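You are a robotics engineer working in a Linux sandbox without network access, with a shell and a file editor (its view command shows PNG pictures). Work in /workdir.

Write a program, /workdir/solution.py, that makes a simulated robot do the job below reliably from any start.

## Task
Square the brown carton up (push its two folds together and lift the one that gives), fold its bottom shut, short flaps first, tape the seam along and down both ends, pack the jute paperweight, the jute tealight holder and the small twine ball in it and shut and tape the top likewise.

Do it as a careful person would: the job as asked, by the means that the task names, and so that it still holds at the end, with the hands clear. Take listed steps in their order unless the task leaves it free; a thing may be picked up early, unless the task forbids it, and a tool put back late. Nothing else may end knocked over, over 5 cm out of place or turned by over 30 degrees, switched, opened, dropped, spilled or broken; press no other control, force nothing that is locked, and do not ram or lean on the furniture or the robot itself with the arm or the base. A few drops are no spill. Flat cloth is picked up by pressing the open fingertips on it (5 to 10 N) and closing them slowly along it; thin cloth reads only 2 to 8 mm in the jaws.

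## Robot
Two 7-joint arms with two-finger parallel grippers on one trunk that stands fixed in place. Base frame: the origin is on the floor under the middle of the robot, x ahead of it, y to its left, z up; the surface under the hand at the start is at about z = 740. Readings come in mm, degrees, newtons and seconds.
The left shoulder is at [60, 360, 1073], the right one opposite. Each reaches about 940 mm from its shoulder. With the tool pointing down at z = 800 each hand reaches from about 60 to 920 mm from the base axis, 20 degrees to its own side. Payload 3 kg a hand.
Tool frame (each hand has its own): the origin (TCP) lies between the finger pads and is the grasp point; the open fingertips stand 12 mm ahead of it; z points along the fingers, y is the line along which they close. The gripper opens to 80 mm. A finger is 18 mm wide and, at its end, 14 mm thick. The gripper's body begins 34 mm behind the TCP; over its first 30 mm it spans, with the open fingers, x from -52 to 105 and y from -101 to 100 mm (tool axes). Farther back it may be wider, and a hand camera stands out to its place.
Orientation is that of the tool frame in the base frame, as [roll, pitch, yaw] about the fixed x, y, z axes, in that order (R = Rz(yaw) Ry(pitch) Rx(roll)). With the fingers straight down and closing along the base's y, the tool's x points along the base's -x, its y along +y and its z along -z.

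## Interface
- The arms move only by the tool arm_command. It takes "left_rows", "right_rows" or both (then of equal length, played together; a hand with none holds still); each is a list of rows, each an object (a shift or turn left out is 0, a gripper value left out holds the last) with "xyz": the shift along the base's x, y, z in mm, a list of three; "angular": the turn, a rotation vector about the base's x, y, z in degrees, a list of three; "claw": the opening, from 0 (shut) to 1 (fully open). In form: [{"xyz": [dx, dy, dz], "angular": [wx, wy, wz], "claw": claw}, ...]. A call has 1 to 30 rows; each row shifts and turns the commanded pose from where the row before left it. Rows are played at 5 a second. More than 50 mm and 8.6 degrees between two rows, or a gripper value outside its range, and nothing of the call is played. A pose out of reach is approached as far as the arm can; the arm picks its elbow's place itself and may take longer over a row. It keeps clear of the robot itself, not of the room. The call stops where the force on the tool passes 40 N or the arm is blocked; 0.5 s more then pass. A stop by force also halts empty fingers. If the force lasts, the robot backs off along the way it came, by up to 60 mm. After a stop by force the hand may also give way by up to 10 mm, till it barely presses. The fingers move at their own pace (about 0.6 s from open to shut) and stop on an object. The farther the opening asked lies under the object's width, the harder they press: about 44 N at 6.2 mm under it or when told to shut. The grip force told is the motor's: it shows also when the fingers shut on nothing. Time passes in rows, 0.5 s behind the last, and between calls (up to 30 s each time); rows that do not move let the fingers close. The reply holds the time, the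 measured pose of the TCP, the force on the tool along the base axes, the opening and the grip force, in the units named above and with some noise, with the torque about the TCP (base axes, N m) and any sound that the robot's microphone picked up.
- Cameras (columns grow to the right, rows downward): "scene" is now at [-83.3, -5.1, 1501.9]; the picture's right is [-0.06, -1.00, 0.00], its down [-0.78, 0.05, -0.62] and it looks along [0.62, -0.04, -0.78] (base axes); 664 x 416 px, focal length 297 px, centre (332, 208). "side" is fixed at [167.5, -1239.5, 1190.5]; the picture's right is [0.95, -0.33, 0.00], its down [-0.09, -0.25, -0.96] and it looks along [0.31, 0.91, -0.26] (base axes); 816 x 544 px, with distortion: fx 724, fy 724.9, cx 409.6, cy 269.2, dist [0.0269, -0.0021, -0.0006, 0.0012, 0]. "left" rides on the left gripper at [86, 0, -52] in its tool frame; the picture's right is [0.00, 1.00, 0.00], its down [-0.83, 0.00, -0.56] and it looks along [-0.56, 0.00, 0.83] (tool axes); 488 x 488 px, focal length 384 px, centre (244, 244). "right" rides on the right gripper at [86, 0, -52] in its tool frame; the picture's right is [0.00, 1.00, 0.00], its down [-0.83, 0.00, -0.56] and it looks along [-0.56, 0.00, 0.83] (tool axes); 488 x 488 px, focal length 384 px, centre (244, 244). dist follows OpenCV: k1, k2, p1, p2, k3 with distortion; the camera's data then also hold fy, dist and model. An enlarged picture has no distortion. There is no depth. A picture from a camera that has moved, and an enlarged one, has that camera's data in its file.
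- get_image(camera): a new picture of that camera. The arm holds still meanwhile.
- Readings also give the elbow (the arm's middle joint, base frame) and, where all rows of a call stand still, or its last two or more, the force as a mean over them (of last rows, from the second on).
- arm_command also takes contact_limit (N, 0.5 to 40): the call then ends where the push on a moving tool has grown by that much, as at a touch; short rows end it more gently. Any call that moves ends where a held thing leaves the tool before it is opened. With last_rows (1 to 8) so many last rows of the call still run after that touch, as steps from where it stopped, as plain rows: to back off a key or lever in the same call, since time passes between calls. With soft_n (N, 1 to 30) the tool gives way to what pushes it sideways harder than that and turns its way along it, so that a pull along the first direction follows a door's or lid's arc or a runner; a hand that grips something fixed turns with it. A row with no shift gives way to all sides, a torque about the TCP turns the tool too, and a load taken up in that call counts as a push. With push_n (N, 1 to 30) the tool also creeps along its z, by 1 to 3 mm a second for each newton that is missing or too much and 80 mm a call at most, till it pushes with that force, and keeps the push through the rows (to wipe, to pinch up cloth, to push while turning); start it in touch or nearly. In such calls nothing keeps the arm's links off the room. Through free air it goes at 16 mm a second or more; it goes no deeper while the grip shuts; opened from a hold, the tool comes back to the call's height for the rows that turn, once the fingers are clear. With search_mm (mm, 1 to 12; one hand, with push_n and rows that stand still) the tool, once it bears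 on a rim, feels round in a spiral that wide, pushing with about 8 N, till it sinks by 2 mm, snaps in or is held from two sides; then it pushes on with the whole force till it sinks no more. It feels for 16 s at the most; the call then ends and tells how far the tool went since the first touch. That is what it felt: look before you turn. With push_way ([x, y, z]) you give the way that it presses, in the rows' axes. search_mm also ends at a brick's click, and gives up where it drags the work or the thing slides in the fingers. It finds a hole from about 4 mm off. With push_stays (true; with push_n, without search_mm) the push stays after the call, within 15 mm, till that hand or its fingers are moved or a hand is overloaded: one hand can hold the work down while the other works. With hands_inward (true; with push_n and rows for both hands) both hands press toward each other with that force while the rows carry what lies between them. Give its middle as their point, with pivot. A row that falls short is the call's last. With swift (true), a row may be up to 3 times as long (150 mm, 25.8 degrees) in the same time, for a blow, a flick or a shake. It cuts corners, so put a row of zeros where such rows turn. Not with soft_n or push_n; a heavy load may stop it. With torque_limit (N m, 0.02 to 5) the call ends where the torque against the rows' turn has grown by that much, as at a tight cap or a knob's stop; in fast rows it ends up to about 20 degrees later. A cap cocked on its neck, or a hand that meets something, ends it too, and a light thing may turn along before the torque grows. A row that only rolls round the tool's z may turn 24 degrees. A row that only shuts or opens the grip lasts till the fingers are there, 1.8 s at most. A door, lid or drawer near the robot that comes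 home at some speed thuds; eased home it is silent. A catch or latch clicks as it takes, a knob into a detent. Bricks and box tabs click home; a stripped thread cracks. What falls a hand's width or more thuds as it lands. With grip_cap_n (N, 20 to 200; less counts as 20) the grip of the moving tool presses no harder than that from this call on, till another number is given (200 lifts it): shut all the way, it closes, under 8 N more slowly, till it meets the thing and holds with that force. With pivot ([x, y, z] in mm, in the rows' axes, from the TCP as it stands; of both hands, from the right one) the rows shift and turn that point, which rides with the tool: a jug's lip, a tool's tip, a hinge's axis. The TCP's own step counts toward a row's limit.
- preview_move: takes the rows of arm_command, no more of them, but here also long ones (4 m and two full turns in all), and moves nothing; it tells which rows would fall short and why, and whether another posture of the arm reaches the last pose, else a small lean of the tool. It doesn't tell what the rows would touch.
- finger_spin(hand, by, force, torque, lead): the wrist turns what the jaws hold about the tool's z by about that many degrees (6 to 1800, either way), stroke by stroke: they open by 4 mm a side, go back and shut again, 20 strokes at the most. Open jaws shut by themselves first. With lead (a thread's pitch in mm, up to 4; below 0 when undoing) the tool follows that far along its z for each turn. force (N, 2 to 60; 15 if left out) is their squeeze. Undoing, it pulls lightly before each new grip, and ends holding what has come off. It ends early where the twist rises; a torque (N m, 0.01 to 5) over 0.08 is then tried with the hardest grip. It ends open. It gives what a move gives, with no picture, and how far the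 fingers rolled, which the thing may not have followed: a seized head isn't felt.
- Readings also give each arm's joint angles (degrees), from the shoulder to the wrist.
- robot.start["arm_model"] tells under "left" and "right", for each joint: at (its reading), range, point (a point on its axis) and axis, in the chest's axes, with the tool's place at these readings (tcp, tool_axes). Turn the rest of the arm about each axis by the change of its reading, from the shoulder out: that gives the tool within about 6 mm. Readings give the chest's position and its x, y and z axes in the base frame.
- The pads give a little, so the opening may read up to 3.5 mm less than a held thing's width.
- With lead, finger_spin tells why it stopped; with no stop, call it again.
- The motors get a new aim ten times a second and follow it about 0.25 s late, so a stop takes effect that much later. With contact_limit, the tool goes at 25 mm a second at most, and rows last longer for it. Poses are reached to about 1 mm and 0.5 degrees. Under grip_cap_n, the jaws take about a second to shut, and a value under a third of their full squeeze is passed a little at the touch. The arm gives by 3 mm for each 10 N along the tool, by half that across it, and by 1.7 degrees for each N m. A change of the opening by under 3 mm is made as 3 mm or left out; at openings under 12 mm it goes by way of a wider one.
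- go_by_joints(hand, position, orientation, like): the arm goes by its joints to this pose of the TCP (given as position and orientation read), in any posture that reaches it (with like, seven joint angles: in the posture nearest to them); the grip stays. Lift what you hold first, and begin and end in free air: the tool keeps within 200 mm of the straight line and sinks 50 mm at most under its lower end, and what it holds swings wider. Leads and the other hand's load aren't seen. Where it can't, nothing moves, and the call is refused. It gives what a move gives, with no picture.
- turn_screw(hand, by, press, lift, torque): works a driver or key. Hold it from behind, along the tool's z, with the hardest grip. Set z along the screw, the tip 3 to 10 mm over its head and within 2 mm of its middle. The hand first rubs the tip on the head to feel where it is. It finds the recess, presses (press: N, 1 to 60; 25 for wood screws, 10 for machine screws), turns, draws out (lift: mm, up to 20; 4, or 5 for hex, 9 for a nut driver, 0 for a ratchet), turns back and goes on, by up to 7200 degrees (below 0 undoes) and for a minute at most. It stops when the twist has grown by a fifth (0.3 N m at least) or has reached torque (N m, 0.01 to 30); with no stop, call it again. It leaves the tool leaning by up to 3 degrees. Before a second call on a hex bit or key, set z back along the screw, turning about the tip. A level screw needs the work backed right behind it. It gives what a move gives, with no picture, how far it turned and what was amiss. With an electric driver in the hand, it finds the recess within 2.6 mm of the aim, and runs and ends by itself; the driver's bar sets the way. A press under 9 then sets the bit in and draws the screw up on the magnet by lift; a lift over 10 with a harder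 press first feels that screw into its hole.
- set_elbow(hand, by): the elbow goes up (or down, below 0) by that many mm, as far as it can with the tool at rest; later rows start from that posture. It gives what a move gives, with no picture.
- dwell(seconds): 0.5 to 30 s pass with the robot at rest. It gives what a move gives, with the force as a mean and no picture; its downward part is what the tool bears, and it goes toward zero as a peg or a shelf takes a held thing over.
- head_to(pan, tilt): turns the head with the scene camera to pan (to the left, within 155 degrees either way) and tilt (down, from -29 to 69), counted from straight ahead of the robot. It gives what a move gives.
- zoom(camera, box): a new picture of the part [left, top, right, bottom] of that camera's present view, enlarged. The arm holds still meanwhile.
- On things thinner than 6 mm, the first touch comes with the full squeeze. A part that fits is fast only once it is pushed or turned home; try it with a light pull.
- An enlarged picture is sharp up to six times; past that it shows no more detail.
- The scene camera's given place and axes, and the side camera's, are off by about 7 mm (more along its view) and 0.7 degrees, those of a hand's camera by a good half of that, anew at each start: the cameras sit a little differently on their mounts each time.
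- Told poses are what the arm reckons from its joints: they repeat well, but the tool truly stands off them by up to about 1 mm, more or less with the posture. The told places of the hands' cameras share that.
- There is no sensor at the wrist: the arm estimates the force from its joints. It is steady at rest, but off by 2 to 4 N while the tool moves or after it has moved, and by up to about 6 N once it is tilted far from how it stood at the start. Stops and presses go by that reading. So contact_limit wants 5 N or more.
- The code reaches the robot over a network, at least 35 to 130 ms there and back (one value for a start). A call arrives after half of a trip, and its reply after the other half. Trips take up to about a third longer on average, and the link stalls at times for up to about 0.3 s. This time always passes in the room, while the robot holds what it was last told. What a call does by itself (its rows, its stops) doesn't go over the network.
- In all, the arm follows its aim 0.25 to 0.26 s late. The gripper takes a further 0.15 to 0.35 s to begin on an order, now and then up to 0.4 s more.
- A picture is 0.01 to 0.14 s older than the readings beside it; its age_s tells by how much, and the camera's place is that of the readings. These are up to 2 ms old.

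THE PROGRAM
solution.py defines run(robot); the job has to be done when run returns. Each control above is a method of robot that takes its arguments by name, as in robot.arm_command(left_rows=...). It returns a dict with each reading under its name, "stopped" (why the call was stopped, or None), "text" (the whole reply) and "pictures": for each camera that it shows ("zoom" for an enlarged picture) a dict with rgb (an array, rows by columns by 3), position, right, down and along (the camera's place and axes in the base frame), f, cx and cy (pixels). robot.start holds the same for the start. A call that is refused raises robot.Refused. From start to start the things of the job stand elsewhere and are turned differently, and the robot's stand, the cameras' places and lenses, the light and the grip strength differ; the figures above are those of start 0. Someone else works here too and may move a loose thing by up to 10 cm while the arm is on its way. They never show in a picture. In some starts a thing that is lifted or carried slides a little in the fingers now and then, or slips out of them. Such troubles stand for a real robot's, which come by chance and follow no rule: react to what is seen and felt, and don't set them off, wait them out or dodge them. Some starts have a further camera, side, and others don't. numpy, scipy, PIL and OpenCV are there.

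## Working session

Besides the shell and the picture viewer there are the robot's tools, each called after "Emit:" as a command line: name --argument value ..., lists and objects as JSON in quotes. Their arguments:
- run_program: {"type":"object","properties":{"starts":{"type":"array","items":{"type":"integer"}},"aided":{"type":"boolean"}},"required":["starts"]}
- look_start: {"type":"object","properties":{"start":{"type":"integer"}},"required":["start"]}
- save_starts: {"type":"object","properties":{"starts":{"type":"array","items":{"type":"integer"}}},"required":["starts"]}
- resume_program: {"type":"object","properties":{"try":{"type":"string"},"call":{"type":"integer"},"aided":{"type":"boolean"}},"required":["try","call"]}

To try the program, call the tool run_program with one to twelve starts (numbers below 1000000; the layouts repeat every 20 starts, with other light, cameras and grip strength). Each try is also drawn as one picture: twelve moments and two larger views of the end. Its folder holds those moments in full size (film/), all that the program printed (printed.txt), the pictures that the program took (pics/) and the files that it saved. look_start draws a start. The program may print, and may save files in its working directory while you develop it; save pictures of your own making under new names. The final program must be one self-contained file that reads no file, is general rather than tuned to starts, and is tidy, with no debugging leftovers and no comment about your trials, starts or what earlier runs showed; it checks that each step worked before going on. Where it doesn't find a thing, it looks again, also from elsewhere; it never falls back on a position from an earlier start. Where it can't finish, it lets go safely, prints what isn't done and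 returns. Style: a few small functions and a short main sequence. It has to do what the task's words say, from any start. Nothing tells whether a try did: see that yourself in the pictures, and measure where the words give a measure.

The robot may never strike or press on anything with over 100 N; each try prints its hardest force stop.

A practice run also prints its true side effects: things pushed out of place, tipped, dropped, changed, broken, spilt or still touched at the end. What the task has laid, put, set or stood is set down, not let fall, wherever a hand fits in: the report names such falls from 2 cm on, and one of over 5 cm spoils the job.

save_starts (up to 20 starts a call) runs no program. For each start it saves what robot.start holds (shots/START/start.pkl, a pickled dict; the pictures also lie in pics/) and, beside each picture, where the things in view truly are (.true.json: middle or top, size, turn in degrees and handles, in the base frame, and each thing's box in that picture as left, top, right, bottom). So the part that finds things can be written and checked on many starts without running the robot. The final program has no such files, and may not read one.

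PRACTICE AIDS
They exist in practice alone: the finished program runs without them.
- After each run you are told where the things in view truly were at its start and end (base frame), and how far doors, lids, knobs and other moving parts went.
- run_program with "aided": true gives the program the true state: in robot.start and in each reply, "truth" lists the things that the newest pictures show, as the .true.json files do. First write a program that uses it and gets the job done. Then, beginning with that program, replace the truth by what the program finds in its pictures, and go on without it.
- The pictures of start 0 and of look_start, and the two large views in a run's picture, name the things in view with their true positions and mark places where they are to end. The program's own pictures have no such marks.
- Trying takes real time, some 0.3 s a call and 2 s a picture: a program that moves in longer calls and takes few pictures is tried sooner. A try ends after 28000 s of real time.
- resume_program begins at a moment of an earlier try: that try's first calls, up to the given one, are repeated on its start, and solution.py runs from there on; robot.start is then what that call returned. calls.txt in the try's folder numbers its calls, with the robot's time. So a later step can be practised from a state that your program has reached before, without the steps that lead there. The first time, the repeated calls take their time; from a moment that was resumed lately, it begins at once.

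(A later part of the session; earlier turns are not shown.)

Emit:
run_program --starts '[86,87,92,93,96,97,98,99,101,102,111,115]' --aided true

```text
start 86: the program ran to its end; ended at 1209 s after 640 calls; force stops 0; side effects: none; picture: runs/088_start86/film.png
truly, at the start (base frame, mm): brown carton middle [405.0, -196.0, 742.0], turned -67.0 degrees; jute paperweight middle [419.0, 121.0, 765.0], turned -8.0 degrees; brown carton inside top [364.0, -213.0, 828.0], turned -67.0 degrees; jute tealight holder middle [405.0, 22.0, 769.0], turned -8.0 degrees; small twine ball middle [432.0, 220.0, 770.0], turned -8.0 degrees; project board middle [419.0, 121.0, 744.0], turned -8.0 degrees; brown carton back top flap middle [559.0, -314.0, 752.0], turned to 0.0 degrees (shut 90.0, open 0.0); brown carton right top flap middle [569.0, -348.0, 745.0], turned to -0.0 degrees (shut 90.0, open 0.0); brown carton back wall middle [473.0, -352.0, 752.0], turned to 178.0 degrees (shut 90.0, open 0.0); brown carton right wall middle [487.0, -384.0, 745.0], turned to 2.0 degrees (shut 90.0, open 0.0); brown carton left top flap middle [474.0, -128.0, 749.0], turned to 0.0 degrees (shut 90.0, open 0.0); red tape gun middle [512.0, -570.0, 769.0], turned 11.0 degrees; brown carton back bottom flap middle [387.0, -389.0, 752.0], turned to 0.0 degrees (shut 90.0, open 0.0); brown carton right bottom flap middle [404.0, -420.0, 745.0], turned to -0.0 degrees (shut 90.0, open 0.0); brown carton left wall middle [391.0, -163.0, 749.0], turned to 2.0 degrees (shut 90.0, open 0.0); brown carton front top flap middle [491.0, -158.0, 742.0], turned to 0.0 degrees (shut 90.0, open 0.0)
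truly, at the end (base frame, mm): brown carton middle [474.0, -278.0, 792.0], turned -89.0 degrees; jute paperweight middle [408.0, -188.0, 764.0], turned 1.0 degrees; brown carton inside top [387.0, -279.0, 748.0], turned -89.0 degrees; jute tealight holder middle [412.0, -349.0, 767.0], turned 25.0 degrees; small twine ball middle [405.0, -270.0, 764.0], turned 23.0 degrees; red tape gun middle [513.0, -571.0, 769.0], turned 11.0 degrees; brown carton right top flap middle [388.0, -359.0, 839.0], turned to 90.0 degrees (shut 90.0, open 0.0); brown carton right wall middle [390.0, -402.0, 792.0], turned to 89.4 degrees (shut 90.0, open 0.0); brown carton front top flap middle [431.0, -279.0, 843.0], turned to 90.2 degrees (shut 90.0, open 0.0); brown carton back top flap middle [344.0, -282.0, 843.0], turned to 90.3 degrees (shut 90.0, open 0.0); brown carton right bottom flap middle [388.0, -359.0, 745.0], turned to 89.7 degrees (shut 90.0, open 0.0); brown carton back wall middle [301.0, -283.0, 792.0], turned to 90.6 degrees (shut 90.0, open 0.0); brown carton front bottom flap middle [431.0, -279.0, 742.0], turned to 90.0 degrees (shut 90.0, open 0.0); lining kit tray middle [610.0, 658.0, 758.0], turned -90.0 degrees; brown carton left top flap middle [386.0, -202.0, 839.0], turned to 90.0 degrees (shut 90.0, open 0.0); brown carton back bottom flap middle [344.0, -282.0, 742.0], turned to 90.0 degrees (shut 90.0, open 0.0)
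truly, parts that move: brown carton back top flap turns from 90 (shut) to 0 (open) degrees: 0 at the start, -3.3 to 90.3 on the way, 90.3 at the end; brown carton right top flap turns from 90 (shut) to 0 (open) degrees: -0 at the start, -1.8 to 123.4 on the way, 90 at the end; brown carton back wall turns from 90 (shut) to 0 (open) degrees: 178 at the start, 49.8 to 178 on the way, 90.6 at the end; brown carton right wall turns from 90 (shut) to 0 (open) degrees: 2 at the start, 2 to 130.2 on the way, 89.4 at the end; brown carton left top flap turns from 90 (shut) to 0 (open) degrees: 0 at the start, -0.8 to 122.9 on the way, 90 at the end; brown carton back bottom flap turns from 90 (shut) to 0 (open) degrees: 0 at the start, -0.3 to 90.3 on the way, 90 at the end; brown carton right bottom flap turns from 90 (shut) to 0 (open) degrees: -0 at the start, -0.1 to 126.6 on the way, 89.7 at the end; brown carton left wall turns from 90 (shut) to 0 (open) degrees: 2 at the start, 2 to 130.2 on the way, 89.4 at the end
Trouble: the left hand fell short.
Trouble: the arm was stopped (stopped in row 14 (right hand): the held thing left the tool; the commanded pose is now the measured one).

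start 87: the program ran to its end; ended at 1028 s after 553 calls; force stops 0; side effects: none; picture: runs/088_start87/film.png
truly, at the start (base frame, mm): jute paperweight middle [566.0, 148.0, 765.0], turned 98.0 degrees; brown carton inside top [425.0, -140.0, 828.0], turned -90.0 degrees; jute tealight holder middle [665.0, 162.0, 769.0], turned 98.0 degrees; small twine ball middle [467.0, 134.0, 770.0], turned 98.0 degrees; carton leaflet middle [765.0, -195.0, 873.0], turned -90.0 degrees; brown carton back top flap middle [564.0, -310.0, 752.0], turned to 0.0 degrees (shut 90.0, open 0.0); brown carton right top flap middle [560.0, -345.0, 745.0], turned to -0.0 degrees (shut 90.0, open 0.0); brown carton back wall middle [470.0, -310.0, 752.0], turned to 178.0 degrees (shut 90.0, open 0.0); brown carton front top flap middle [564.0, -140.0, 742.0], turned to 0.0 degrees (shut 90.0, open 0.0); project board middle [566.0, 148.0, 744.0], turned 98.0 degrees; brown carton left top flap middle [560.0, -105.0, 749.0], turned to 0.0 degrees (shut 90.0, open 0.0); brown carton right wall middle [470.0, -345.0, 745.0], turned to 2.0 degrees (shut 90.0, open 0.0); brown carton left wall middle [470.0, -105.0, 749.0], turned to 2.0 degrees (shut 90.0, open 0.0); red tape gun middle [500.0, -530.0, 769.0], turned 0.0 degrees; brown carton back bottom flap middle [376.0, -310.0, 752.0], turned to 0.0 degrees (shut 90.0, open 0.0); brown carton right bottom flap middle [380.0, -345.0, 745.0], turned to -0.0 degrees (shut 90.0, open 0.0)
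truly, at the end (base frame, mm): brown carton middle [473.0, -191.0, 792.0], turned -90.0 degrees; jute paperweight middle [404.0, -100.0, 764.0], turned -178.0 degrees; brown carton inside top [387.0, -191.0, 748.0], turned -90.0 degrees; jute tealight holder middle [410.0, -264.0, 767.0], turned 113.0 degrees; small twine ball middle [406.0, -185.0, 764.0], turned 121.0 degrees; red tape gun middle [501.0, -531.0, 769.0], turned -1.0 degrees; brown carton right top flap middle [385.0, -272.0, 839.0], turned to 90.0 degrees (shut 90.0, open 0.0); brown carton right wall middle [386.0, -316.0, 792.0], turned to 88.2 degrees (shut 90.0, open 0.0); brown carton front top flap middle [430.0, -191.0, 843.0], turned to 90.1 degrees (shut 90.0, open 0.0); brown carton right bottom flap middle [385.0, -272.0, 745.0], turned to 89.7 degrees (shut 90.0, open 0.0); brown carton back top flap middle [343.0, -196.0, 843.0], turned to 90.3 degrees (shut 90.0, open 0.0); brown carton back wall middle [300.0, -196.0, 792.0], turned to 91.8 degrees (shut 90.0, open 0.0); lining kit tray middle [610.0, 708.0, 758.0], turned -90.0 degrees; brown carton front bottom flap middle [430.0, -191.0, 742.0], turned to 90.0 degrees (shut 90.0, open 0.0)
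truly, parts that move: brown carton back top flap turns from 90 (shut) to 0 (open) degrees: 0 at the start, -3.3 to 90.3 on the way, 90.3 at the end; brown carton right top flap turns from 90 (shut) to 0 (open) degrees: -0 at the start, -2 to 123.6 on the way, 90 at the end; brown carton back wall turns from 90 (shut) to 0 (open) degrees: 178 at the start, 49.5 to 178 on the way, 91.8 at the end; brown carton front top flap turns from 90 (shut) to 0 (open) degrees: 0 at the start, -0.1 to 90.2 on the way, 90.1 at the end; brown carton left top flap turns from 90 (shut) to 0 (open) degrees: 0 at the start, -1.3 to 125.4 on the way, 90 at the end; brown carton right wall turns from 90 (shut) to 0 (open) degrees: 2 at the start, 2 to 130.5 on the way, 88.2 at the end; brown carton left wall turns from 90 (shut) to 0 (open) degrees: 2 at the start, 2 to 130.5 on the way, 88.2 at the end; brown carton back bottom flap turns from 90 (shut) to 0 (open) degrees: 0 at the start, -0.1 to 90.3 on the way, 90 at the end
Trouble: the arm was stopped (stopped in row 4 (left hand): the held thing left the tool; the commanded pose is now the measured one).

start 92: the program ran to its end; ended at 1002 s after 533 calls; force stops 1, the hardest at 40 N; side effects: none; picture: runs/088_start92/film.png
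truly, at the start (base frame, mm): brown carton middle [420.0, -140.0, 742.0], turned -90.0 degrees; jute paperweight middle [551.0, 145.0, 765.0], turned -92.0 degrees; brown carton inside top [375.0, -140.0, 828.0], turned -90.0 degrees; jute tealight holder middle [451.0, 148.0, 769.0], turned -92.0 degrees; small twine ball middle [651.0, 142.0, 770.0], turned -92.0 degrees; carton leaflet middle [715.0, -195.0, 873.0], turned -90.0 degrees; brown carton back top flap middle [514.0, -310.0, 752.0], turned to 0.0 degrees (shut 90.0, open 0.0); project board middle [551.0, 145.0, 744.0], turned -92.0 degrees; brown carton back wall middle [420.0, -310.0, 752.0], turned to 178.0 degrees (shut 90.0, open 0.0); brown carton front top flap middle [514.0, -140.0, 742.0], turned to 0.0 degrees (shut 90.0, open 0.0); brown carton left top flap middle [510.0, -105.0, 749.0], turned to 0.0 degrees (shut 90.0, open 0.0); brown carton left wall middle [420.0, -105.0, 749.0], turned to 2.0 degrees (shut 90.0, open 0.0); brown carton back bottom flap middle [326.0, -310.0, 752.0], turned to 0.0 degrees (shut 90.0, open 0.0); brown carton front bottom flap middle [326.0, -140.0, 742.0], turned to 0.0 degrees (shut 90.0, open 0.0); brown carton left bottom flap middle [330.0, -105.0, 749.0], turned to 0.0 degrees (shut 90.0, open 0.0); red tape gun middle [450.0, -529.0, 769.0], turned 0.0 degrees
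truly, at the end (base frame, mm): brown carton middle [470.0, -184.0, 792.0], turned -89.0 degrees; jute paperweight middle [404.0, -92.0, 764.0], turned 1.0 degrees; brown carton inside top [383.0, -185.0, 748.0], turned -89.0 degrees; jute tealight holder middle [409.0, -256.0, 767.0], turned -68.0 degrees; small twine ball middle [404.0, -176.0, 764.0], turned -68.0 degrees; red tape gun middle [450.0, -530.0, 769.0], turned 0.0 degrees; brown carton right top flap middle [384.0, -264.0, 839.0], turned to 90.0 degrees (shut 90.0, open 0.0); brown carton right wall middle [385.0, -307.0, 792.0], turned to 89.4 degrees (shut 90.0, open 0.0); brown carton front top flap middle [427.0, -184.0, 843.0], turned to 90.2 degrees (shut 90.0, open 0.0); brown carton back top flap middle [340.0, -187.0, 843.0], turned to 90.3 degrees (shut 90.0, open 0.0); lining kit tray middle [560.0, 708.0, 758.0], turned -90.0 degrees; brown carton back wall middle [296.0, -187.0, 792.0], turned to 90.6 degrees (shut 90.0, open 0.0)
truly, parts that move: brown carton back top flap turns from 90 (shut) to 0 (open) degrees: 0 at the start, -3.2 to 90.3 on the way, 90.3 at the end; brown carton back wall turns from 90 (shut) to 0 (open) degrees: 178 at the start, 54.6 to 178 on the way, 90.6 at the end; brown carton front top flap turns from 90 (shut) to 0 (open) degrees: 0 at the start, -0.5 to 90.3 on the way, 90.2 at the end; brown carton left top flap turns from 90 (shut) to 0 (open) degrees: 0 at the start, -1.4 to 123 on the way, 90 at the end; brown carton left wall turns from 90 (shut) to 0 (open) degrees: 2 at the start, 2 to 125.4 on the way, 89.4 at the end; brown carton back bottom flap turns from 90 (shut) to 0 (open) degrees: 0 at the start, 0 to 90.3 on the way, 90 at the end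; brown carton front bottom flap turns from 90 (shut) to 0 (open) degrees: 0 at the start, -3.2 to 90.3 on the way, 90 at the end; brown carton left bottom flap turns from 90 (shut) to 0 (open) degrees: 0 at the start, -3.2 to 123 on the way, 89.7 at the end

start 93: the program ran to its end; ended at 1065 s after 559 calls; force stops 0; side effects: none; picture: runs/088_start93/film.png
truly, at the start (base frame, mm): brown carton middle [523.0, -182.0, 742.0], turned -85.0 degrees; jute paperweight middle [645.0, 161.0, 765.0], turned 138.0 degrees; brown carton inside top [478.0, -185.0, 828.0], turned -85.0 degrees; jute tealight holder middle [712.0, 235.0, 769.0], turned 138.0 degrees; small twine ball middle [577.0, 87.0, 770.0], turned 138.0 degrees; brown carton left bottom flap middle [430.0, -154.0, 749.0], turned to 0.0 degrees (shut 90.0, open 0.0); brown carton front bottom flap middle [429.0, -190.0, 742.0], turned to 0.0 degrees (shut 90.0, open 0.0); brown carton left wall middle [519.0, -147.0, 749.0], turned to 2.0 degrees (shut 90.0, open 0.0); brown carton back bottom flap middle [444.0, -359.0, 752.0], turned to 0.0 degrees (shut 90.0, open 0.0); brown carton back wall middle [537.0, -351.0, 752.0], turned to 178.0 degrees (shut 90.0, open 0.0); brown carton left top flap middle [609.0, -139.0, 749.0], turned to 0.0 degrees (shut 90.0, open 0.0); brown carton front top flap middle [616.0, -173.0, 742.0], turned to 0.0 degrees (shut 90.0, open 0.0); brown carton right bottom flap middle [451.0, -393.0, 745.0], turned to -0.0 degrees (shut 90.0, open 0.0); brown carton right wall middle [540.0, -386.0, 745.0], turned to 2.0 degrees (shut 90.0, open 0.0); brown carton back top flap middle [631.0, -343.0, 752.0], turned to 0.0 degrees (shut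 90.0, open 0.0); brown carton right top flap middle [630.0, -378.0, 745.0], turned to -0.0 degrees (shut 90.0, open 0.0)
truly, at the end (base frame, mm): brown carton middle [544.0, -210.0, 792.0], turned -90.0 degrees; jute paperweight middle [477.0, -125.0, 763.0], turned -180.0 degrees; brown carton inside top [457.0, -209.0, 748.0], turned -90.0 degrees; jute tealight holder middle [481.0, -293.0, 767.0], turned 159.0 degrees; small twine ball middle [476.0, -203.0, 764.0], turned 157.0 degrees; red tape gun middle [601.0, -628.0, 769.0], turned -13.0 degrees; brown carton right wall middle [457.0, -333.0, 792.0], turned to 88.3 degrees (shut 90.0, open 0.0); brown carton right top flap middle [456.0, -290.0, 839.0], turned to 90.0 degrees (shut 90.0, open 0.0)
truly, parts that move: brown carton left bottom flap turns from 90 (shut) to 0 (open) degrees: 0 at the start, -3.3 to 122.8 on the way, 89.7 at the end; brown carton front bottom flap turns from 90 (shut) to 0 (open) degrees: 0 at the start, 0 to 90.3 on the way, 90 at the end; brown carton left wall turns from 90 (shut) to 0 (open) degrees: 2 at the start, 2 to 130.5 on the way, 88.3 at the end; brown carton back bottom flap turns from 90 (shut) to 0 (open) degrees: 0 at the start, -1.3 to 90.3 on the way, 90 at the end; brown carton back wall turns from 90 (shut) to 0 (open) degrees: 178 at the start, 49.5 to 178 on the way, 91.7 at the end; brown carton left top flap turns from 90 (shut) to 0 (open) degrees: 0 at the start, -1.1 to 121.1 on the way, 90 at the end; brown carton front top flap turns from 90 (shut) to 0 (open) degrees: 0 at the start, -0.1 to 90.3 on the way, 90.2 at the end; brown carton right bottom flap turns from 90 (shut) to 0 (open) degrees: -0 at the start, -0 to 124 on the way, 89.7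 at the end

start 96: the program ran to its end; ended at 878 s after 493 calls; force stops 0; side effects: none; picture: runs/088_start96/film.png
truly, at the start (base frame, mm): jute paperweight middle [619.0, 150.0, 765.0], turned 123.0 degrees; brown carton inside top [363.0, -162.0, 828.0], turned -78.0 degrees; jute tealight holder middle [703.0, 204.0, 769.0], turned 123.0 degrees; small twine ball middle [535.0, 96.0, 770.0], turned 123.0 degrees; project board middle [619.0, 150.0, 744.0], turned 123.0 degrees; brown carton back wall middle [442.0, -320.0, 752.0], turned to 178.0 degrees (shut 90.0, open 0.0); brown carton back top flap middle [533.0, -301.0, 752.0], turned to 0.0 degrees (shut 90.0, open 0.0); brown carton right wall middle [449.0, -354.0, 745.0], turned to 2.0 degrees (shut 90.0, open 0.0); brown carton back bottom flap middle [350.0, -339.0, 752.0], turned to 0.0 degrees (shut 90.0, open 0.0); brown carton right top flap middle [537.0, -336.0, 745.0], turned to -0.0 degrees (shut 90.0, open 0.0); brown carton right bottom flap middle [361.0, -372.0, 745.0], turned to -0.0 degrees (shut 90.0, open 0.0); brown carton left wall middle [400.0, -119.0, 749.0], turned to 2.0 degrees (shut 90.0, open 0.0); brown carton front top flap middle [499.0, -134.0, 742.0], turned to 0.0 degrees (shut 90.0, open 0.0); brown carton front bottom flap middle [315.0, -172.0, 742.0], turned to 0.0 degrees (shut 90.0, open 0.0); brown carton left top flap middle [488.0, -101.0, 749.0], turned to 0.0 degrees (shut 90.0, open 0.0); brown carton left bottom flap middle [312.0, -137.0, 749.0], turned to 0.0 degrees (shut 90.0, open 0.0)
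truly, at the end (base frame, mm): brown carton middle [458.0, -184.0, 792.0], turned -97.0 degrees; jute paperweight middle [404.0, -85.0, 764.0], turned 175.0 degrees; brown carton inside top [372.0, -172.0, 748.0], turned -97.0 degrees; jute tealight holder middle [385.0, -247.0, 767.0], turned 126.0 degrees; small twine ball middle [359.0, -25.0, 765.0], turned 113.0 degrees; red tape gun middle [453.0, -587.0, 769.0], turned -7.0 degrees; brown carton right top flap middle [356.0, -297.0, 882.0], turned to -1.4 degrees (shut 90.0, open 0.0); brown carton right wall middle [355.0, -296.0, 792.0], turned to 87.8 degrees (shut 90.0, open 0.0); lining kit tray middle [610.0, 658.0, 758.0], turned -90.0 degrees
truly, parts that move: brown carton back wall turns from 90 (shut) to 0 (open) degrees: 178 at the start, 50 to 178 on the way, 92.2 at the end; brown carton back top flap turns from 90 (shut) to 0 (open) degrees: 0 at the start, 0 to 1.6 on the way, 1.1 at the end; brown carton right wall turns from 90 (shut) to 0 (open) degrees: 2 at the start, 2 to 130 on the way, 87.8 at the end; brown carton back bottom flap turns from 90 (shut) to 0 (open) degrees: 0 at the start, -0.2 to 90.2 on the way, 90 at the end; brown carton right top flap turns from 90 (shut) to 0 (open) degrees: -0 at the start, -1.9 to -0 on the way, -1.4 at the end; brown carton right bottom flap turns from 90 (shut) to 0 (open) degrees: -0 at the start, -0 to 121.6 on the way, 89.7 at the end; brown carton left wall turns from 90 (shut) to 0 (open) degrees: 2 at the start, 2 to 130 on the way, 87.8 at the end; brown carton front top flap turns from 90 (shut) to 0 (open) degrees: 0 at the start, 0 to 1.8 on the way, 1.2 at the end
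Trouble: the arm was stopped (stopped in row 6 (left hand): the held thing left the tool; the commanded pose is now the measured one).
Trouble: the arm was stopped (stopped in row 10 (left hand): the held thing left the tool; the commanded pose is now the measured one).
Trouble: the hand met something beside the small twine ball.
Trouble: the hand met something beside the small twine ball.
GAVE UP 12

start 97: the program ran to its end; ended at 1038 s after 536 calls; force stops 0; side effects: none; picture: runs/088_start97/film.png
truly, at the start (base frame, mm): jute paperweight middle [631.0, 126.0, 765.0], turned -72.0 degrees; brown carton inside top [439.0, -205.0, 828.0], turned -85.0 degrees; jute tealight holder middle [536.0, 95.0, 769.0], turned -72.0 degrees; small twine ball middle [726.0, 157.0, 770.0], turned -72.0 degrees; brown carton back bottom flap middle [404.0, -378.0, 752.0], turned to 0.0 degrees (shut 90.0, open 0.0); brown carton back wall middle [497.0, -370.0, 752.0], turned to 178.0 degrees (shut 90.0, open 0.0); brown carton right bottom flap middle [410.0, -413.0, 745.0], turned to -0.0 degrees (shut 90.0, open 0.0); brown carton right wall middle [500.0, -406.0, 745.0], turned to 2.0 degrees (shut 90.0, open 0.0); brown carton front bottom flap middle [390.0, -208.0, 742.0], turned to 0.0 degrees (shut 90.0, open 0.0); brown carton left bottom flap middle [391.0, -173.0, 749.0], turned to 0.0 degrees (shut 90.0, open 0.0); brown carton left wall middle [481.0, -166.0, 749.0], turned to 2.0 degrees (shut 90.0, open 0.0); project board middle [631.0, 126.0, 744.0], turned -72.0 degrees; brown carton back top flap middle [591.0, -363.0, 752.0], turned to 0.0 degrees (shut 90.0, open 0.0); brown carton right top flap middle [590.0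, -398.0, 745.0], turned to -0.0 degrees (shut 90.0, open 0.0); brown carton front top flap middle [577.0, -193.0, 742.0], turned to 0.0 degrees (shut 90.0, open 0.0); brown carton left top flap middle [571.0, -159.0, 749.0], turned to 0.0 degrees (shut 90.0, open 0.0)
truly, at the end (base frame, mm): brown carton middle [546.0, -220.0, 792.0], turned -91.0 degrees; jute paperweight middle [483.0, -128.0, 764.0], turned 1.0 degrees; brown carton inside top [459.0, -218.0, 748.0], turned -91.0 degrees; jute tealight holder middle [485.0, -294.0, 767.0], turned -49.0 degrees; small twine ball middle [480.0, -212.0, 764.0], turned -49.0 degrees; red tape gun middle [570.0, -578.0, 769.0], turned -3.0 degrees; brown carton right wall middle [457.0, -343.0, 792.0], turned to 88.3 degrees (shut 90.0, open 0.0); brown carton right top flap middle [457.0, -299.0, 839.0], turned to 90.0 degrees (shut 90.0, open 0.0); brown carton front top flap middle [503.0, -219.0, 843.0], turned to 90.2 degrees (shut 90.0, open 0.0); brown carton right bottom flap middle [457.0, -299.0, 745.0], turned to 89.7 degrees (shut 90.0, open 0.0); brown carton back top flap middle [415.0, -223.0, 843.0], turned to 90.3 degrees (shut 90.0, open 0.0)
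truly, parts that move: brown carton back bottom flap turns from 90 (shut) to 0 (open) degrees: 0 at the start, -1.3 to 90.3 on the way, 90 at the end; brown carton back wall turns from 90 (shut) to 0 (open) degrees: 178 at the start, 49.1 to 178 on the way, 91.7 at the end; brown carton right bottom flap turns from 90 (shut) to 0 (open) degrees: -0 at the start, -0.4 to 123.1 on the way, 89.7 at the end; brown carton right wall turns from 90 (shut) to 0 (open) degrees: 2 at the start, 2 to 130.9 on the way, 88.3 at the end; brown carton front bottom flap turns from 90 (shut) to 0 (open) degrees: 0 at the start, 0 to 90.3 on the way, 90 at the end; brown carton left bottom flap turns from 90 (shut) to 0 (open) degrees: 0 at the start, -4 to 123.8 on the way, 89.7 at the end; brown carton left wall turns from 90 (shut) to 0 (open) degrees: 2 at the start, 2 to 130.9 on the way, 88.3 at the end; brown carton back top flap turns from 90 (shut) to 0 (open) degrees: 0 at the start, -2.1 to 90.3 on the way, 90.3 at the end

start 98: the program ran to its end; ended at 1090 s after 557 calls; force stops 0; side effects: none; picture: runs/088_start98/film.png
truly, at the start (base frame, mm): brown carton middle [503.0, -152.0, 742.0], turned -88.0 degrees; jute paperweight middle [526.0, 142.0, 765.0], turned 110.0 degrees; brown carton inside top [458.0, -153.0, 828.0], turned -88.0 degrees; jute tealight holder middle [620.0, 176.0, 769.0], turned 110.0 degrees; small twine ball middle [432.0, 107.0, 770.0], turned 110.0 degrees; brown carton back wall middle [508.0, -322.0, 752.0], turned to 178.0 degrees (shut 90.0, open 0.0); brown carton back top flap middle [602.0, -319.0, 752.0], turned to 0.0 degrees (shut 90.0, open 0.0); brown carton back bottom flap middle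 [414.0, -324.0, 752.0], turned to 0.0 degrees (shut 90.0, open 0.0); carton leaflet middle [779.0, -210.0, 873.0], turned -88.0 degrees; project board middle [526.0, 142.0, 744.0], turned 110.0 degrees; brown carton right bottom flap middle [419.0, -359.0, 745.0], turned to -0.0 degrees (shut 90.0, open 0.0); brown carton front top flap middle [597.0, -149.0, 742.0], turned to 0.0 degrees (shut 90.0, open 0.0); brown carton left top flap middle [592.0, -114.0, 749.0], turned to 0.0 degrees (shut 90.0, open 0.0); brown carton left wall middle [502.0, -117.0, 749.0], turned to 2.0 degrees (shut 90.0, open 0.0); red tape gun middle [477.0, -539.0, 769.0], turned 17.0 degrees; brown carton front bottom flap middle [409.0, -154.0, 742.0], turned to 0.0 degrees (shut 90.0, open 0.0)
truly, at the end (base frame, mm): brown carton middle [471.0, -232.0, 792.0], turned -89.0 degrees; jute paperweight middle [408.0, -141.0, 764.0], turned -178.0 degrees; brown carton inside top [384.0, -233.0, 748.0], turned -89.0 degrees; jute tealight holder middle [413.0, -307.0, 767.0], turned 140.0 degrees; small twine ball middle [403.0, -224.0, 764.0], turned 136.0 degrees; red tape gun middle [479.0, -539.0, 769.0], turned 17.0 degrees; brown carton right top flap middle [384.0, -313.0, 839.0], turned to 90.0 degrees (shut 90.0, open 0.0); brown carton right wall middle [385.0, -357.0, 792.0], turned to 88.6 degrees (shut 90.0, open 0.0); brown carton front top flap middle [428.0, -232.0, 843.0], turned to 90.2 degrees (shut 90.0, open 0.0); brown carton back top flap middle [340.0, -237.0, 843.0], turned to 90.3 degrees (shut 90.0, open 0.0); brown carton right bottom flap middle [384.0, -313.0, 745.0], turned to 89.7 degrees (shut 90.0, open 0.0); brown carton back wall middle [297.0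, -238.0, 792.0], turned to 91.4 degrees (shut 90.0, open 0.0); lining kit tray middle [610.0, 658.0, 758.0], turned -90.0 degrees; brown carton front bottom flap middle [428.0, -232.0, 742.0], turned to 90.0 degrees (shut 90.0, open 0.0); brown carton back bottom flap middle [340.0, -237.0, 742.0], turned to 90.0 degrees (shut 90.0, open 0.0); brown carton left top flap middle [384.0, -156.0, 839.0], turned to 90.0 degrees (shut 90.0, open 0.0)
truly, parts that move: brown carton back wall turns from 90 (shut) to 0 (open) degrees: 178 at the start, 52.1 to 178 on the way, 91.4 at the end; brown carton back top flap turns from 90 (shut) to 0 (open) degrees: 0 at the start, -3.1 to 90.3 on the way, 90.3 at the end; brown carton back bottom flap turns from 90 (shut) to 0 (open) degrees: 0 at the start, -0.2 to 90.3 on the way, 90 at the end; brown carton right bottom flap turns from 90 (shut) to 0 (open) degrees: -0 at the start, -0.3 to 127.3 on the way, 89.7 at the end; brown carton front top flap turns from 90 (shut) to 0 (open) degrees: 0 at the start, -0.1 to 90.3 on the way, 90.2 at the end; brown carton left top flap turns from 90 (shut) to 0 (open) degrees: 0 at the start, -1 to 121.7 on the way, 90 at the end; brown carton left wall turns from 90 (shut) to 0 (open) degrees: 2 at the start, 2 to 127.9 on the way, 88.6 at the end; brown carton front bottom flap turns from 90 (shut) to 0 (open) degrees: 0 at the start, -2.3 to 90.3 on the way, 90 at the end

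start 99: the program ran to its end; ended at 1103 s after 559 calls; force stops 0; side effects: none; picture: runs/088_start99/film.png
truly, at the start (base frame, mm): brown carton middle [561.0, -79.0, 742.0], turned -95.0 degrees; jute paperweight middle [667.0, 205.0, 765.0], turned 102.0 degrees; brown carton inside top [517.0, -75.0, 828.0], turned -95.0 degrees; jute tealight holder middle [765.0, 226.0, 769.0], turned 102.0 degrees; small twine ball middle [569.0, 185.0, 770.0], turned 102.0 degrees; brown carton back bottom flap middle [454.0, -240.0, 752.0], turned to 0.0 degrees (shut 90.0, open 0.0); brown carton back wall middle [548.0, -248.0, 752.0], turned to 178.0 degrees (shut 90.0, open 0.0); brown carton right bottom flap middle [455.0, -276.0, 745.0], turned to -0.0 degrees (shut 90.0, open 0.0); brown carton front bottom flap middle [468.0, -71.0, 742.0], turned to 0.0 degrees (shut 90.0, open 0.0); brown carton left bottom flap middle [475.0, -36.0, 749.0], turned to 0.0 degrees (shut 90.0, open 0.0); brown carton back top flap middle [641.0, -255.0, 752.0], turned to 0.0 degrees (shut 90.0, open 0.0); brown carton left wall middle [564.0, -44.0, 749.0], turned to 2.0 degrees (shut 90.0, open 0.0); brown carton front top flap middle [655.0, -86.0, 742.0], turned to 0.0 degrees (shut 90.0, open 0.0); brown carton left top flap middle [654.0, -51.0, 749.0], turned to 0.0 degrees (shut 90.0, open 0.0); project board middle [667.0, 205.0, 744.0], turned 102.0 degrees; carton leaflet middle [822.0, -151.0, 873.0], turned -101.0 degrees
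truly, at the end (base frame, mm): brown carton middle [489.0, -192.0, 792.0], turned -90.0 degrees; jute paperweight middle [425.0, -100.0, 764.0], turned -179.0 degrees; brown carton inside top [402.0, -191.0, 748.0], turned -90.0 degrees; jute tealight holder middle [427.0, -263.0, 767.0], turned 115.0 degrees; small twine ball middle [423.0, -186.0, 764.0], turned 116.0 degrees; red tape gun middle [548.0, -553.0, 769.0], turned 4.0 degrees; brown carton right wall middle [401.0, -315.0, 792.0], turned to 88.2 degrees (shut 90.0, open 0.0); brown carton right top flap middle [401.0, -272.0, 839.0], turned to 90.0 degrees (shut 90.0, open 0.0); brown carton front top flap middle [446.0, -191.0, 843.0], turned to 90.1 degrees (shut 90.0, open 0.0); brown carton right bottom flap middle [401.0, -272.0, 745.0], turned to 89.7 degrees (shut 90.0, open 0.0); brown carton back top flap middle [359.0, -196.0, 843.0], turned to 90.3 degrees (shut 90.0, open 0.0)
truly, parts that move: brown carton back bottom flap turns from 90 (shut) to 0 (open) degrees: 0 at the start, -1.3 to 90.3 on the way, 90 at the end; brown carton back wall turns from 90 (shut) to 0 (open) degrees: 178 at the start, 50.8 to 178 on the way, 91.8 at the end; brown carton right bottom flap turns from 90 (shut) to 0 (open) degrees: -0 at the start, -0 to 126 on the way, 89.7 at the end; brown carton front bottom flap turns from 90 (shut) to 0 (open) degrees: 0 at the start, -1.6 to 90.3 on the way, 90 at the end; brown carton left bottom flap turns from 90 (shut) to 0 (open) degrees: 0 at the start, -3.3 to 120.4 on the way, 89.7 at the end; brown carton back top flap turns from 90 (shut) to 0 (open) degrees: 0 at the start, -3.3 to 90.3 on the way, 90.3 at the end; brown carton left wall turns from 90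 (shut) to 0 (open) degrees: 2 at the start, 2 to 129.2 on the way, 88.2 at the end; brown carton front top flap turns from 90 (shut) to 0 (open) degrees: 0 at the start, -0.2 to 90.2 on the way, 90.1 at the end

start 101: the program ran to its end; ended at 1002 s after 534 calls; force stops 1, the hardest at 40 N; side effects: none; picture: runs/088_start101/film.png
truly, at the start (base frame, mm): jute paperweight middle [431.0, 269.0, 765.0], turned -32.0 degrees; brown carton inside top [375.0, -90.0, 828.0], turned -90.0 degrees; jute tealight holder middle [378.0, 184.0, 769.0], turned -32.0 degrees; small twine ball middle [484.0, 354.0, 770.0], turned -32.0 degrees; carton leaflet middle [715.0, -145.0, 873.0], turned -90.0 degrees; brown carton front top flap middle [514.0, -90.0, 742.0], turned to 0.0 degrees (shut 90.0, open 0.0); brown carton left top flap middle [510.0, -55.0, 749.0], turned to 0.0 degrees (shut 90.0, open 0.0); brown carton back top flap middle [514.0, -260.0, 752.0], turned to 0.0 degrees (shut 90.0, open 0.0); brown carton left wall middle [420.0, -55.0, 749.0], turned to 2.0 degrees (shut 90.0, open 0.0); project board middle [431.0, 269.0, 744.0], turned -32.0 degrees; brown carton back wall middle [420.0, -260.0, 752.0], turned to 178.0 degrees (shut 90.0, open 0.0); brown carton right wall middle [420.0, -295.0, 745.0], turned to 2.0 degrees (shut 90.0, open 0.0); brown carton left bottom flap middle [330.0, -55.0, 749.0], turned to 0.0 degrees (shut 90.0, open 0.0); brown carton front bottom flap middle [326.0, -90.0, 742.0], turned to 0.0 degrees (shut 90.0, open 0.0); brown carton back bottom flap middle [326.0, -260.0, 752.0], turned to 0.0 degrees (shut 90.0, open 0.0)
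truly, at the end (base frame, mm): brown carton middle [474.0, -188.0, 792.0], turned -89.0 degrees; jute paperweight middle [407.0, -99.0, 764.0], turned 3.0 degrees; brown carton inside top [387.0, -190.0, 748.0], turned -89.0 degrees; jute tealight holder middle [417.0, -265.0, 767.0], turned -11.0 degrees; small twine ball middle [406.0, -185.0, 764.0], turned -16.0 degrees; red tape gun middle [452.0, -480.0, 769.0], turned 0.0 degrees; brown carton right top flap middle [388.0, -272.0, 839.0], turned to 90.0 degrees (shut 90.0, open 0.0); brown carton right wall middle [390.0, -315.0, 792.0], turned to 88.2 degrees (shut 90.0, open 0.0); brown carton back top flap middle [344.0, -196.0, 843.0], turned to 90.3 degrees (shut 90.0, open 0.0); brown carton front top flap middle [431.0, -189.0, 843.0], turned to 90.2 degrees (shut 90.0, open 0.0); brown carton right bottom flap middle [388.0, -272.0, 745.0], turned to 89.7 degrees (shut 90.0, open 0.0); brown carton back wall middle [300.0, -197.0, 792.0], turned to 91.8 degrees (shut 90.0, open 0.0); brown carton back bottom flap middle [344.0, -196.0, 742.0], turned to 90.0 degrees (shut 90.0, open 0.0); brown carton left top flap middle [387.0, -114.0, 839.0], turned to 90.0 degrees (shut 90.0, open 0.0); brown carton front bottom flap middle [431.0, -189.0, 742.0], turned to 90.0 degrees (shut 90.0, open 0.0); lining kit tray middle [560.0, 758.0, 758.0], turned -90.0 degrees
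truly, parts that move: brown carton front top flap turns from 90 (shut) to 0 (open) degrees: 0 at the start, 0 to 90.2 on the way, 90.2 at the end; brown carton left top flap turns from 90 (shut) to 0 (open) degrees: 0 at the start, -0.5 to 125.6 on the way, 90 at the end; brown carton back top flap turns from 90 (shut) to 0 (open) degrees: 0 at the start, -2.4 to 90.3 on the way, 90.3 at the end; brown carton left wall turns from 90 (shut) to 0 (open) degrees: 2 at the start, 2 to 125.2 on the way, 88.2 at the end; brown carton back wall turns from 90 (shut) to 0 (open) degrees: 178 at the start, 54.8 to 178 on the way, 91.8 at the end; brown carton right wall turns from 90 (shut) to 0 (open) degrees: 2 at the start, 2 to 125.2 on the way, 88.2 at the end; brown carton left bottom flap turns from 90 (shut) to 0 (open) degrees: 0 at the start, -3 to 126.2 on the way, 89.7 at the end; brown carton front bottom flap turns from 90 (shut) to 0 (open) degrees: 0 at the start, -2 to 90.3 on the way, 90 at the end

start 102: the program ran to its end; ended at 1049 s after 551 calls; force stops 1, the hardest at 50 N; side effects: none; picture: runs/088_start102/film.png
truly, at the start (base frame, mm): brown carton middle [409.0, -45.0, 742.0], turned -104.0 degrees; jute paperweight middle [472.0, 290.0, 765.0], turned -45.0 degrees; brown carton inside top [366.0, -34.0, 828.0], turned -104.0 degrees; jute tealight holder middle [401.0, 219.0, 769.0], turned -45.0 degrees; small twine ball middle [542.0, 361.0, 770.0], turned -45.0 degrees; project board middle [472.0, 290.0, 744.0], turned -45.0 degrees; brown carton left wall middle [418.0, -11.0, 749.0], turned to 2.0 degrees (shut 90.0, open 0.0); brown carton left bottom flap middle [331.0, 11.0, 749.0], turned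 to 0.0 degrees (shut 90.0, open 0.0); brown carton left top flap middle [505.0, -33.0, 749.0], turned to 0.0 degrees (shut 90.0, open 0.0); brown carton front bottom flap middle [318.0, -22.0, 742.0], turned to 0.0 degrees (shut 90.0, open 0.0); brown carton front top flap middle [500.0, -68.0, 742.0], turned to 0.0 degrees (shut 90.0, open 0.0); brown carton back wall middle [368.0, -210.0, 752.0], turned to 178.0 degrees (shut 90.0, open 0.0); carton leaflet middle [683.0, -96.0, 873.0], turned -89.0 degrees; brown carton back bottom flap middle [277.0, -187.0, 752.0], turned to 0.0 degrees (shut 90.0, open 0.0); brown carton back top flap middle [459.0, -233.0, 752.0], turned to 0.0 degrees (shut 90.0, open 0.0)
truly, at the end (base frame, mm): brown carton middle [470.0, -178.0, 792.0], turned -90.0 degrees; jute paperweight middle [405.0, -88.0, 764.0], turned 2.0 degrees; brown carton inside top [384.0, -179.0, 748.0], turned -90.0 degrees; jute tealight holder middle [408.0, -253.0, 767.0], turned -35.0 degrees; small twine ball middle [403.0, -174.0, 764.0], turned -35.0 degrees; brown carton right top flap middle [383.0, -260.0, 839.0], turned to 90.0 degrees (shut 90.0, open 0.0); brown carton right wall middle [384.0, -303.0, 792.0], turned to 88.2 degrees (shut 90.0, open 0.0); red tape gun middle [479.0, -408.0, 769.0], turned -7.0 degrees; brown carton front top flap middle [427.0, -179.0, 843.0], turned to 90.2 degrees (shut 90.0, open 0.0); brown carton back top flap middle [340.0, -184.0, 843.0], turned to 90.3 degrees (shut 90.0, open 0.0); brown carton back wall middle [297.0, -185.0, 792.0], turned to 91.8 degrees (shut 90.0, open 0.0); brown carton left top flap middle [384.0, -103.0, 839.0], turned to 90.0 degrees (shut 90.0, open 0.0); brown carton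 front bottom flap middle [427.0, -179.0, 742.0], turned to 90.0 degrees (shut 90.0, open 0.0); brown carton back bottom flap middle [340.0, -184.0, 742.0], turned to 90.0 degrees (shut 90.0, open 0.0); brown carton left bottom flap middle [384.0, -103.0, 745.0], turned to 89.7 degrees (shut 90.0, open 0.0); brown carton left wall middle [383.0, -60.0, 792.0], turned to 88.2 degrees (shut 90.0, open 0.0)
truly, parts that move: brown carton left wall turns from 90 (shut) to 0 (open) degrees: 2 at the start, 2 to 129 on the way, 88.2 at the end; brown carton left bottom flap turns from 90 (shut) to 0 (open) degrees: 0 at the start, -3.3 to 127.9 on the way, 89.7 at the end; brown carton left top flap turns from 90 (shut) to 0 (open) degrees: 0 at the start, -1.4 to 123.3 on the way, 90 at the end; brown carton front bottom flap turns from 90 (shut) to 0 (open) degrees: 0 at the start, -3.8 to 90.3 on the way, 90 at the end; brown carton front top flap turns from 90 (shut) to 0 (open) degrees: 0 at the start, -0.2 to 90.3 on the way, 90.2 at the end; brown carton back wall turns from 90 (shut) to 0 (open) degrees: 178 at the start, 51 to 178 on the way, 91.8 at the end; brown carton back bottom flap turns from 90 (shut) to 0 (open) degrees: 0 at the start, 0 to 90.3 on the way, 90 at the end; brown carton back top flap turns from 90 (shut) to 0 (open) degrees: 0 at the start, -1.5 to 90.3 on the way, 90.3 at the end
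Trouble: the arm was stopped (stopped in row 24 (right hand): the force on the tool passed its limit at 50 N (the readings are from after the stop); the commanded pose is now the measured one).

start 111: the program ran to its end; ended at 1033 s after 541 calls; force stops 0; side effects: none; picture: runs/088_start111/film.png
truly, at the start (base frame, mm): brown carton middle [467.0, -126.0, 742.0], turned -107.0 degrees; jute paperweight middle [470.0, 232.0, 765.0], turned -141.0 degrees; brown carton inside top [424.0, -113.0, 828.0], turned -107.0 degrees; jute tealight holder middle [408.0, 310.0, 769.0], turned -141.0 degrees; small twine ball middle [533.0, 154.0, 770.0], turned -141.0 degrees; project board middle [470.0, 232.0, 744.0], turned -141.0 degrees; brown carton left top flap middle [563.0, -120.0, 749.0], turned to 0.0 degrees (shut 90.0, open 0.0); brown carton front top flap middle [556.0, -155.0, 742.0], turned to 0.0 degrees (shut 90.0, open 0.0); brown carton left wall middle [477.0, -93.0, 749.0], turned to 2.0 degrees (shut 90.0, open 0.0); carton leaflet middle [787.0, -114.0, 873.0], turned -100.0 degrees; brown carton back top flap middle [505.0, -317.0, 752.0], turned to 0.0 degrees (shut 90.0, open 0.0); brown carton back wall middle [415.0, -288.0, 752.0], turned to 178.0 degrees (shut 90.0, open 0.0); brown carton left bottom flap middle [391.0, -66.0, 749.0], turned to 0.0 degrees (shut 90.0, open 0.0); brown carton front bottom flap middle [377.0, -98.0, 742.0], turned to 0.0 degrees (shut 90.0, open 0.0); brown carton back bottom flap middle [326.0, -260.0, 752.0], turned to 0.0 degrees (shut 90.0, open 0.0); brown carton right bottom flap middle [319.0, -295.0, 745.0], turned to -0.0 degrees (shut 90.0, open 0.0)
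truly, at the end (base frame, mm): brown carton middle [472.0, -188.0, 792.0], turned -91.0 degrees; jute paperweight middle [409.0, -96.0, 764.0], turned -179.0 degrees; brown carton inside top [385.0, -187.0, 748.0], turned -91.0 degrees; jute tealight holder middle [406.0, -264.0, 767.0], turned -129.0 degrees; small twine ball middle [406.0, -182.0, 764.0], turned -125.0 degrees; red tape gun middle [497.0, -492.0, 769.0], turned -23.0 degrees; brown carton right top flap middle [383.0, -268.0, 839.0], turned to 90.0 degrees (shut 90.0, open 0.0); brown carton right wall middle [383.0, -311.0, 792.0], turned to 88.2 degrees (shut 90.0, open 0.0); brown carton front top flap middle [428.0, -187.0, 843.0], turned to 90.2 degrees (shut 90.0, open 0.0); brown carton back top flap middle [341.0, -192.0, 843.0], turned to 90.3 degrees (shut 90.0, open 0.0); brown carton right bottom flap middle [383.0, -268.0, 745.0], turned to 89.7 degrees (shut 90.0, open 0.0); brown carton back wall middle [298.0, -191.0, 792.0], turned to 91.8 degrees (shut 90.0, open 0.0); brown carton front bottom flap middle [428.0, -187.0, 742.0], turned to 90.0 degrees (shut 90.0, open 0.0); brown carton left top flap middle [387.0, -111.0, 839.0], turned to 90.0 degrees (shut 90.0, open 0.0); brown carton back bottom flap middle [341.0, -192.0, 742.0], turned to 90.0 degrees (shut 90.0, open 0.0)
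truly, parts that move: brown carton left top flap turns from 90 (shut) to 0 (open) degrees: 0 at the start, -1.4 to 122 on the way, 90 at the end; brown carton front top flap turns from 90 (shut) to 0 (open) degrees: 0 at the start, -0.1 to 90.3 on the way, 90.2 at the end; brown carton left wall turns from 90 (shut) to 0 (open) degrees: 2 at the start, 2 to 130.2 on the way, 88.2 at the end; brown carton back top flap turns from 90 (shut) to 0 (open) degrees: 0 at the start, -3.5 to 90.3 on the way, 90.3 at the end; brown carton back wall turns from 90 (shut) to 0 (open) degrees: 178 at the start, 49.8 to 178 on the way, 91.8 at the end; brown carton left bottom flap turns from 90 (shut) to 0 (open) degrees: 0 at the start, -3.3 to 123.8 on the way, 89.7 at the end; brown carton front bottom flap turns from 90 (shut) to 0 (open) degrees: 0 at the start, -1.8 to 90.3 on the way, 90 at the end; brown carton back bottom flap turns from 90 (shut) to 0 (open) degrees: 0 at the start, -0.3 to 90.3 on the way, 90 at the end

start 115: the program ran to its end; ended at 1046 s after 544 calls; force stops 0; side effects: none; picture: runs/088_start115/film.png
truly, at the start (base frame, mm): brown carton middle [420.0, -140.0, 742.0], turned -90.0 degrees; jute paperweight middle [489.0, 153.0, 765.0], turned 97.0 degrees; brown carton inside top [375.0, -140.0, 828.0], turned -90.0 degrees; jute tealight holder middle [588.0, 166.0, 769.0], turned 97.0 degrees; small twine ball middle [390.0, 141.0, 770.0], turned 97.0 degrees; project board middle [489.0, 153.0, 744.0], turned 97.0 degrees; carton leaflet middle [715.0, -195.0, 873.0], turned -90.0 degrees; brown carton back top flap middle [514.0, -310.0, 752.0], turned to 0.0 degrees (shut 90.0, open 0.0); brown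 carton front top flap middle [514.0, -140.0, 742.0], turned to 0.0 degrees (shut 90.0, open 0.0); brown carton left top flap middle [510.0, -105.0, 749.0], turned to 0.0 degrees (shut 90.0, open 0.0); brown carton back wall middle [420.0, -310.0, 752.0], turned to 178.0 degrees (shut 90.0, open 0.0); brown carton left wall middle [420.0, -105.0, 749.0], turned to 2.0 degrees (shut 90.0, open 0.0); brown carton back bottom flap middle [326.0, -310.0, 752.0], turned to 0.0 degrees (shut 90.0, open 0.0); brown carton front bottom flap middle [326.0, -140.0, 742.0], turned to 0.0 degrees (shut 90.0, open 0.0); brown carton left bottom flap middle [330.0, -105.0, 749.0], turned to 0.0 degrees (shut 90.0, open 0.0); red tape gun middle [450.0, -529.0, 769.0], turned 0.0 degrees
truly, at the end (base frame, mm): brown carton middle [477.0, -197.0, 792.0], turned -90.0 degrees; jute paperweight middle [415.0, -104.0, 764.0], turned -180.0 degrees; brown carton inside top [391.0, -196.0, 748.0], turned -90.0 degrees; jute tealight holder middle [416.0, -267.0, 767.0], turned 121.0 degrees; small twine ball middle [410.0, -188.0, 764.0], turned 126.0 degrees; red tape gun middle [451.0, -532.0, 769.0], turned 0.0 degrees; brown carton right top flap middle [390.0, -276.0, 839.0], turned to 90.0 degrees (shut 90.0, open 0.0); brown carton right wall middle [390.0, -319.0, 792.0], turned to 89.4 degrees (shut 90.0, open 0.0); brown carton front top flap middle [434.0, -196.0, 843.0], turned to 90.2 degrees (shut 90.0, open 0.0); brown carton back top flap middle [347.0, -198.0, 843.0], turned to 90.3 degrees (shut 90.0, open 0.0); lining kit tray middle [560.0, 708.0, 758.0], turned -90.0 degrees; brown carton back wall middle [304.0, -197.0, 792.0], turned to 90.6 degrees (shut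 90.0, open 0.0); brown carton front bottom flap middle [434.0, -196.0, 742.0], turned to 90.0 degrees (shut 90.0, open 0.0); brown carton back bottom flap middle [347.0, -198.0, 742.0], turned to 90.0 degrees (shut 90.0, open 0.0)
truly, parts that move: brown carton back top flap turns from 90 (shut) to 0 (open) degrees: 0 at the start, -0.9 to 90.3 on the way, 90.3 at the end; brown carton front top flap turns from 90 (shut) to 0 (open) degrees: 0 at the start, -0.1 to 90.3 on the way, 90.2 at the end; brown carton left top flap turns from 90 (shut) to 0 (open) degrees: 0 at the start, -1.1 to 124.7 on the way, 90 at the end; brown carton back wall turns from 90 (shut) to 0 (open) degrees: 178 at the start, 50.4 to 178 on the way, 90.6 at the end; brown carton left wall turns from 90 (shut) to 0 (open) degrees: 2 at the start, 2 to 129.6 on the way, 89.4 at the end; brown carton back bottom flap turns from 90 (shut) to 0 (open) degrees: 0 at the start, 0 to 90.3 on the way, 90 at the end; brown carton front bottom flap turns from 90 (shut) to 0 (open) degrees: 0 at the start, -2.6 to 90.3 on the way, 90 at the end; brown carton left bottom flap turns from 90 (shut) to 0 (open) degrees: 0 at the start, -3.7 to 124.3 on the way, 89.7 at the end
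```

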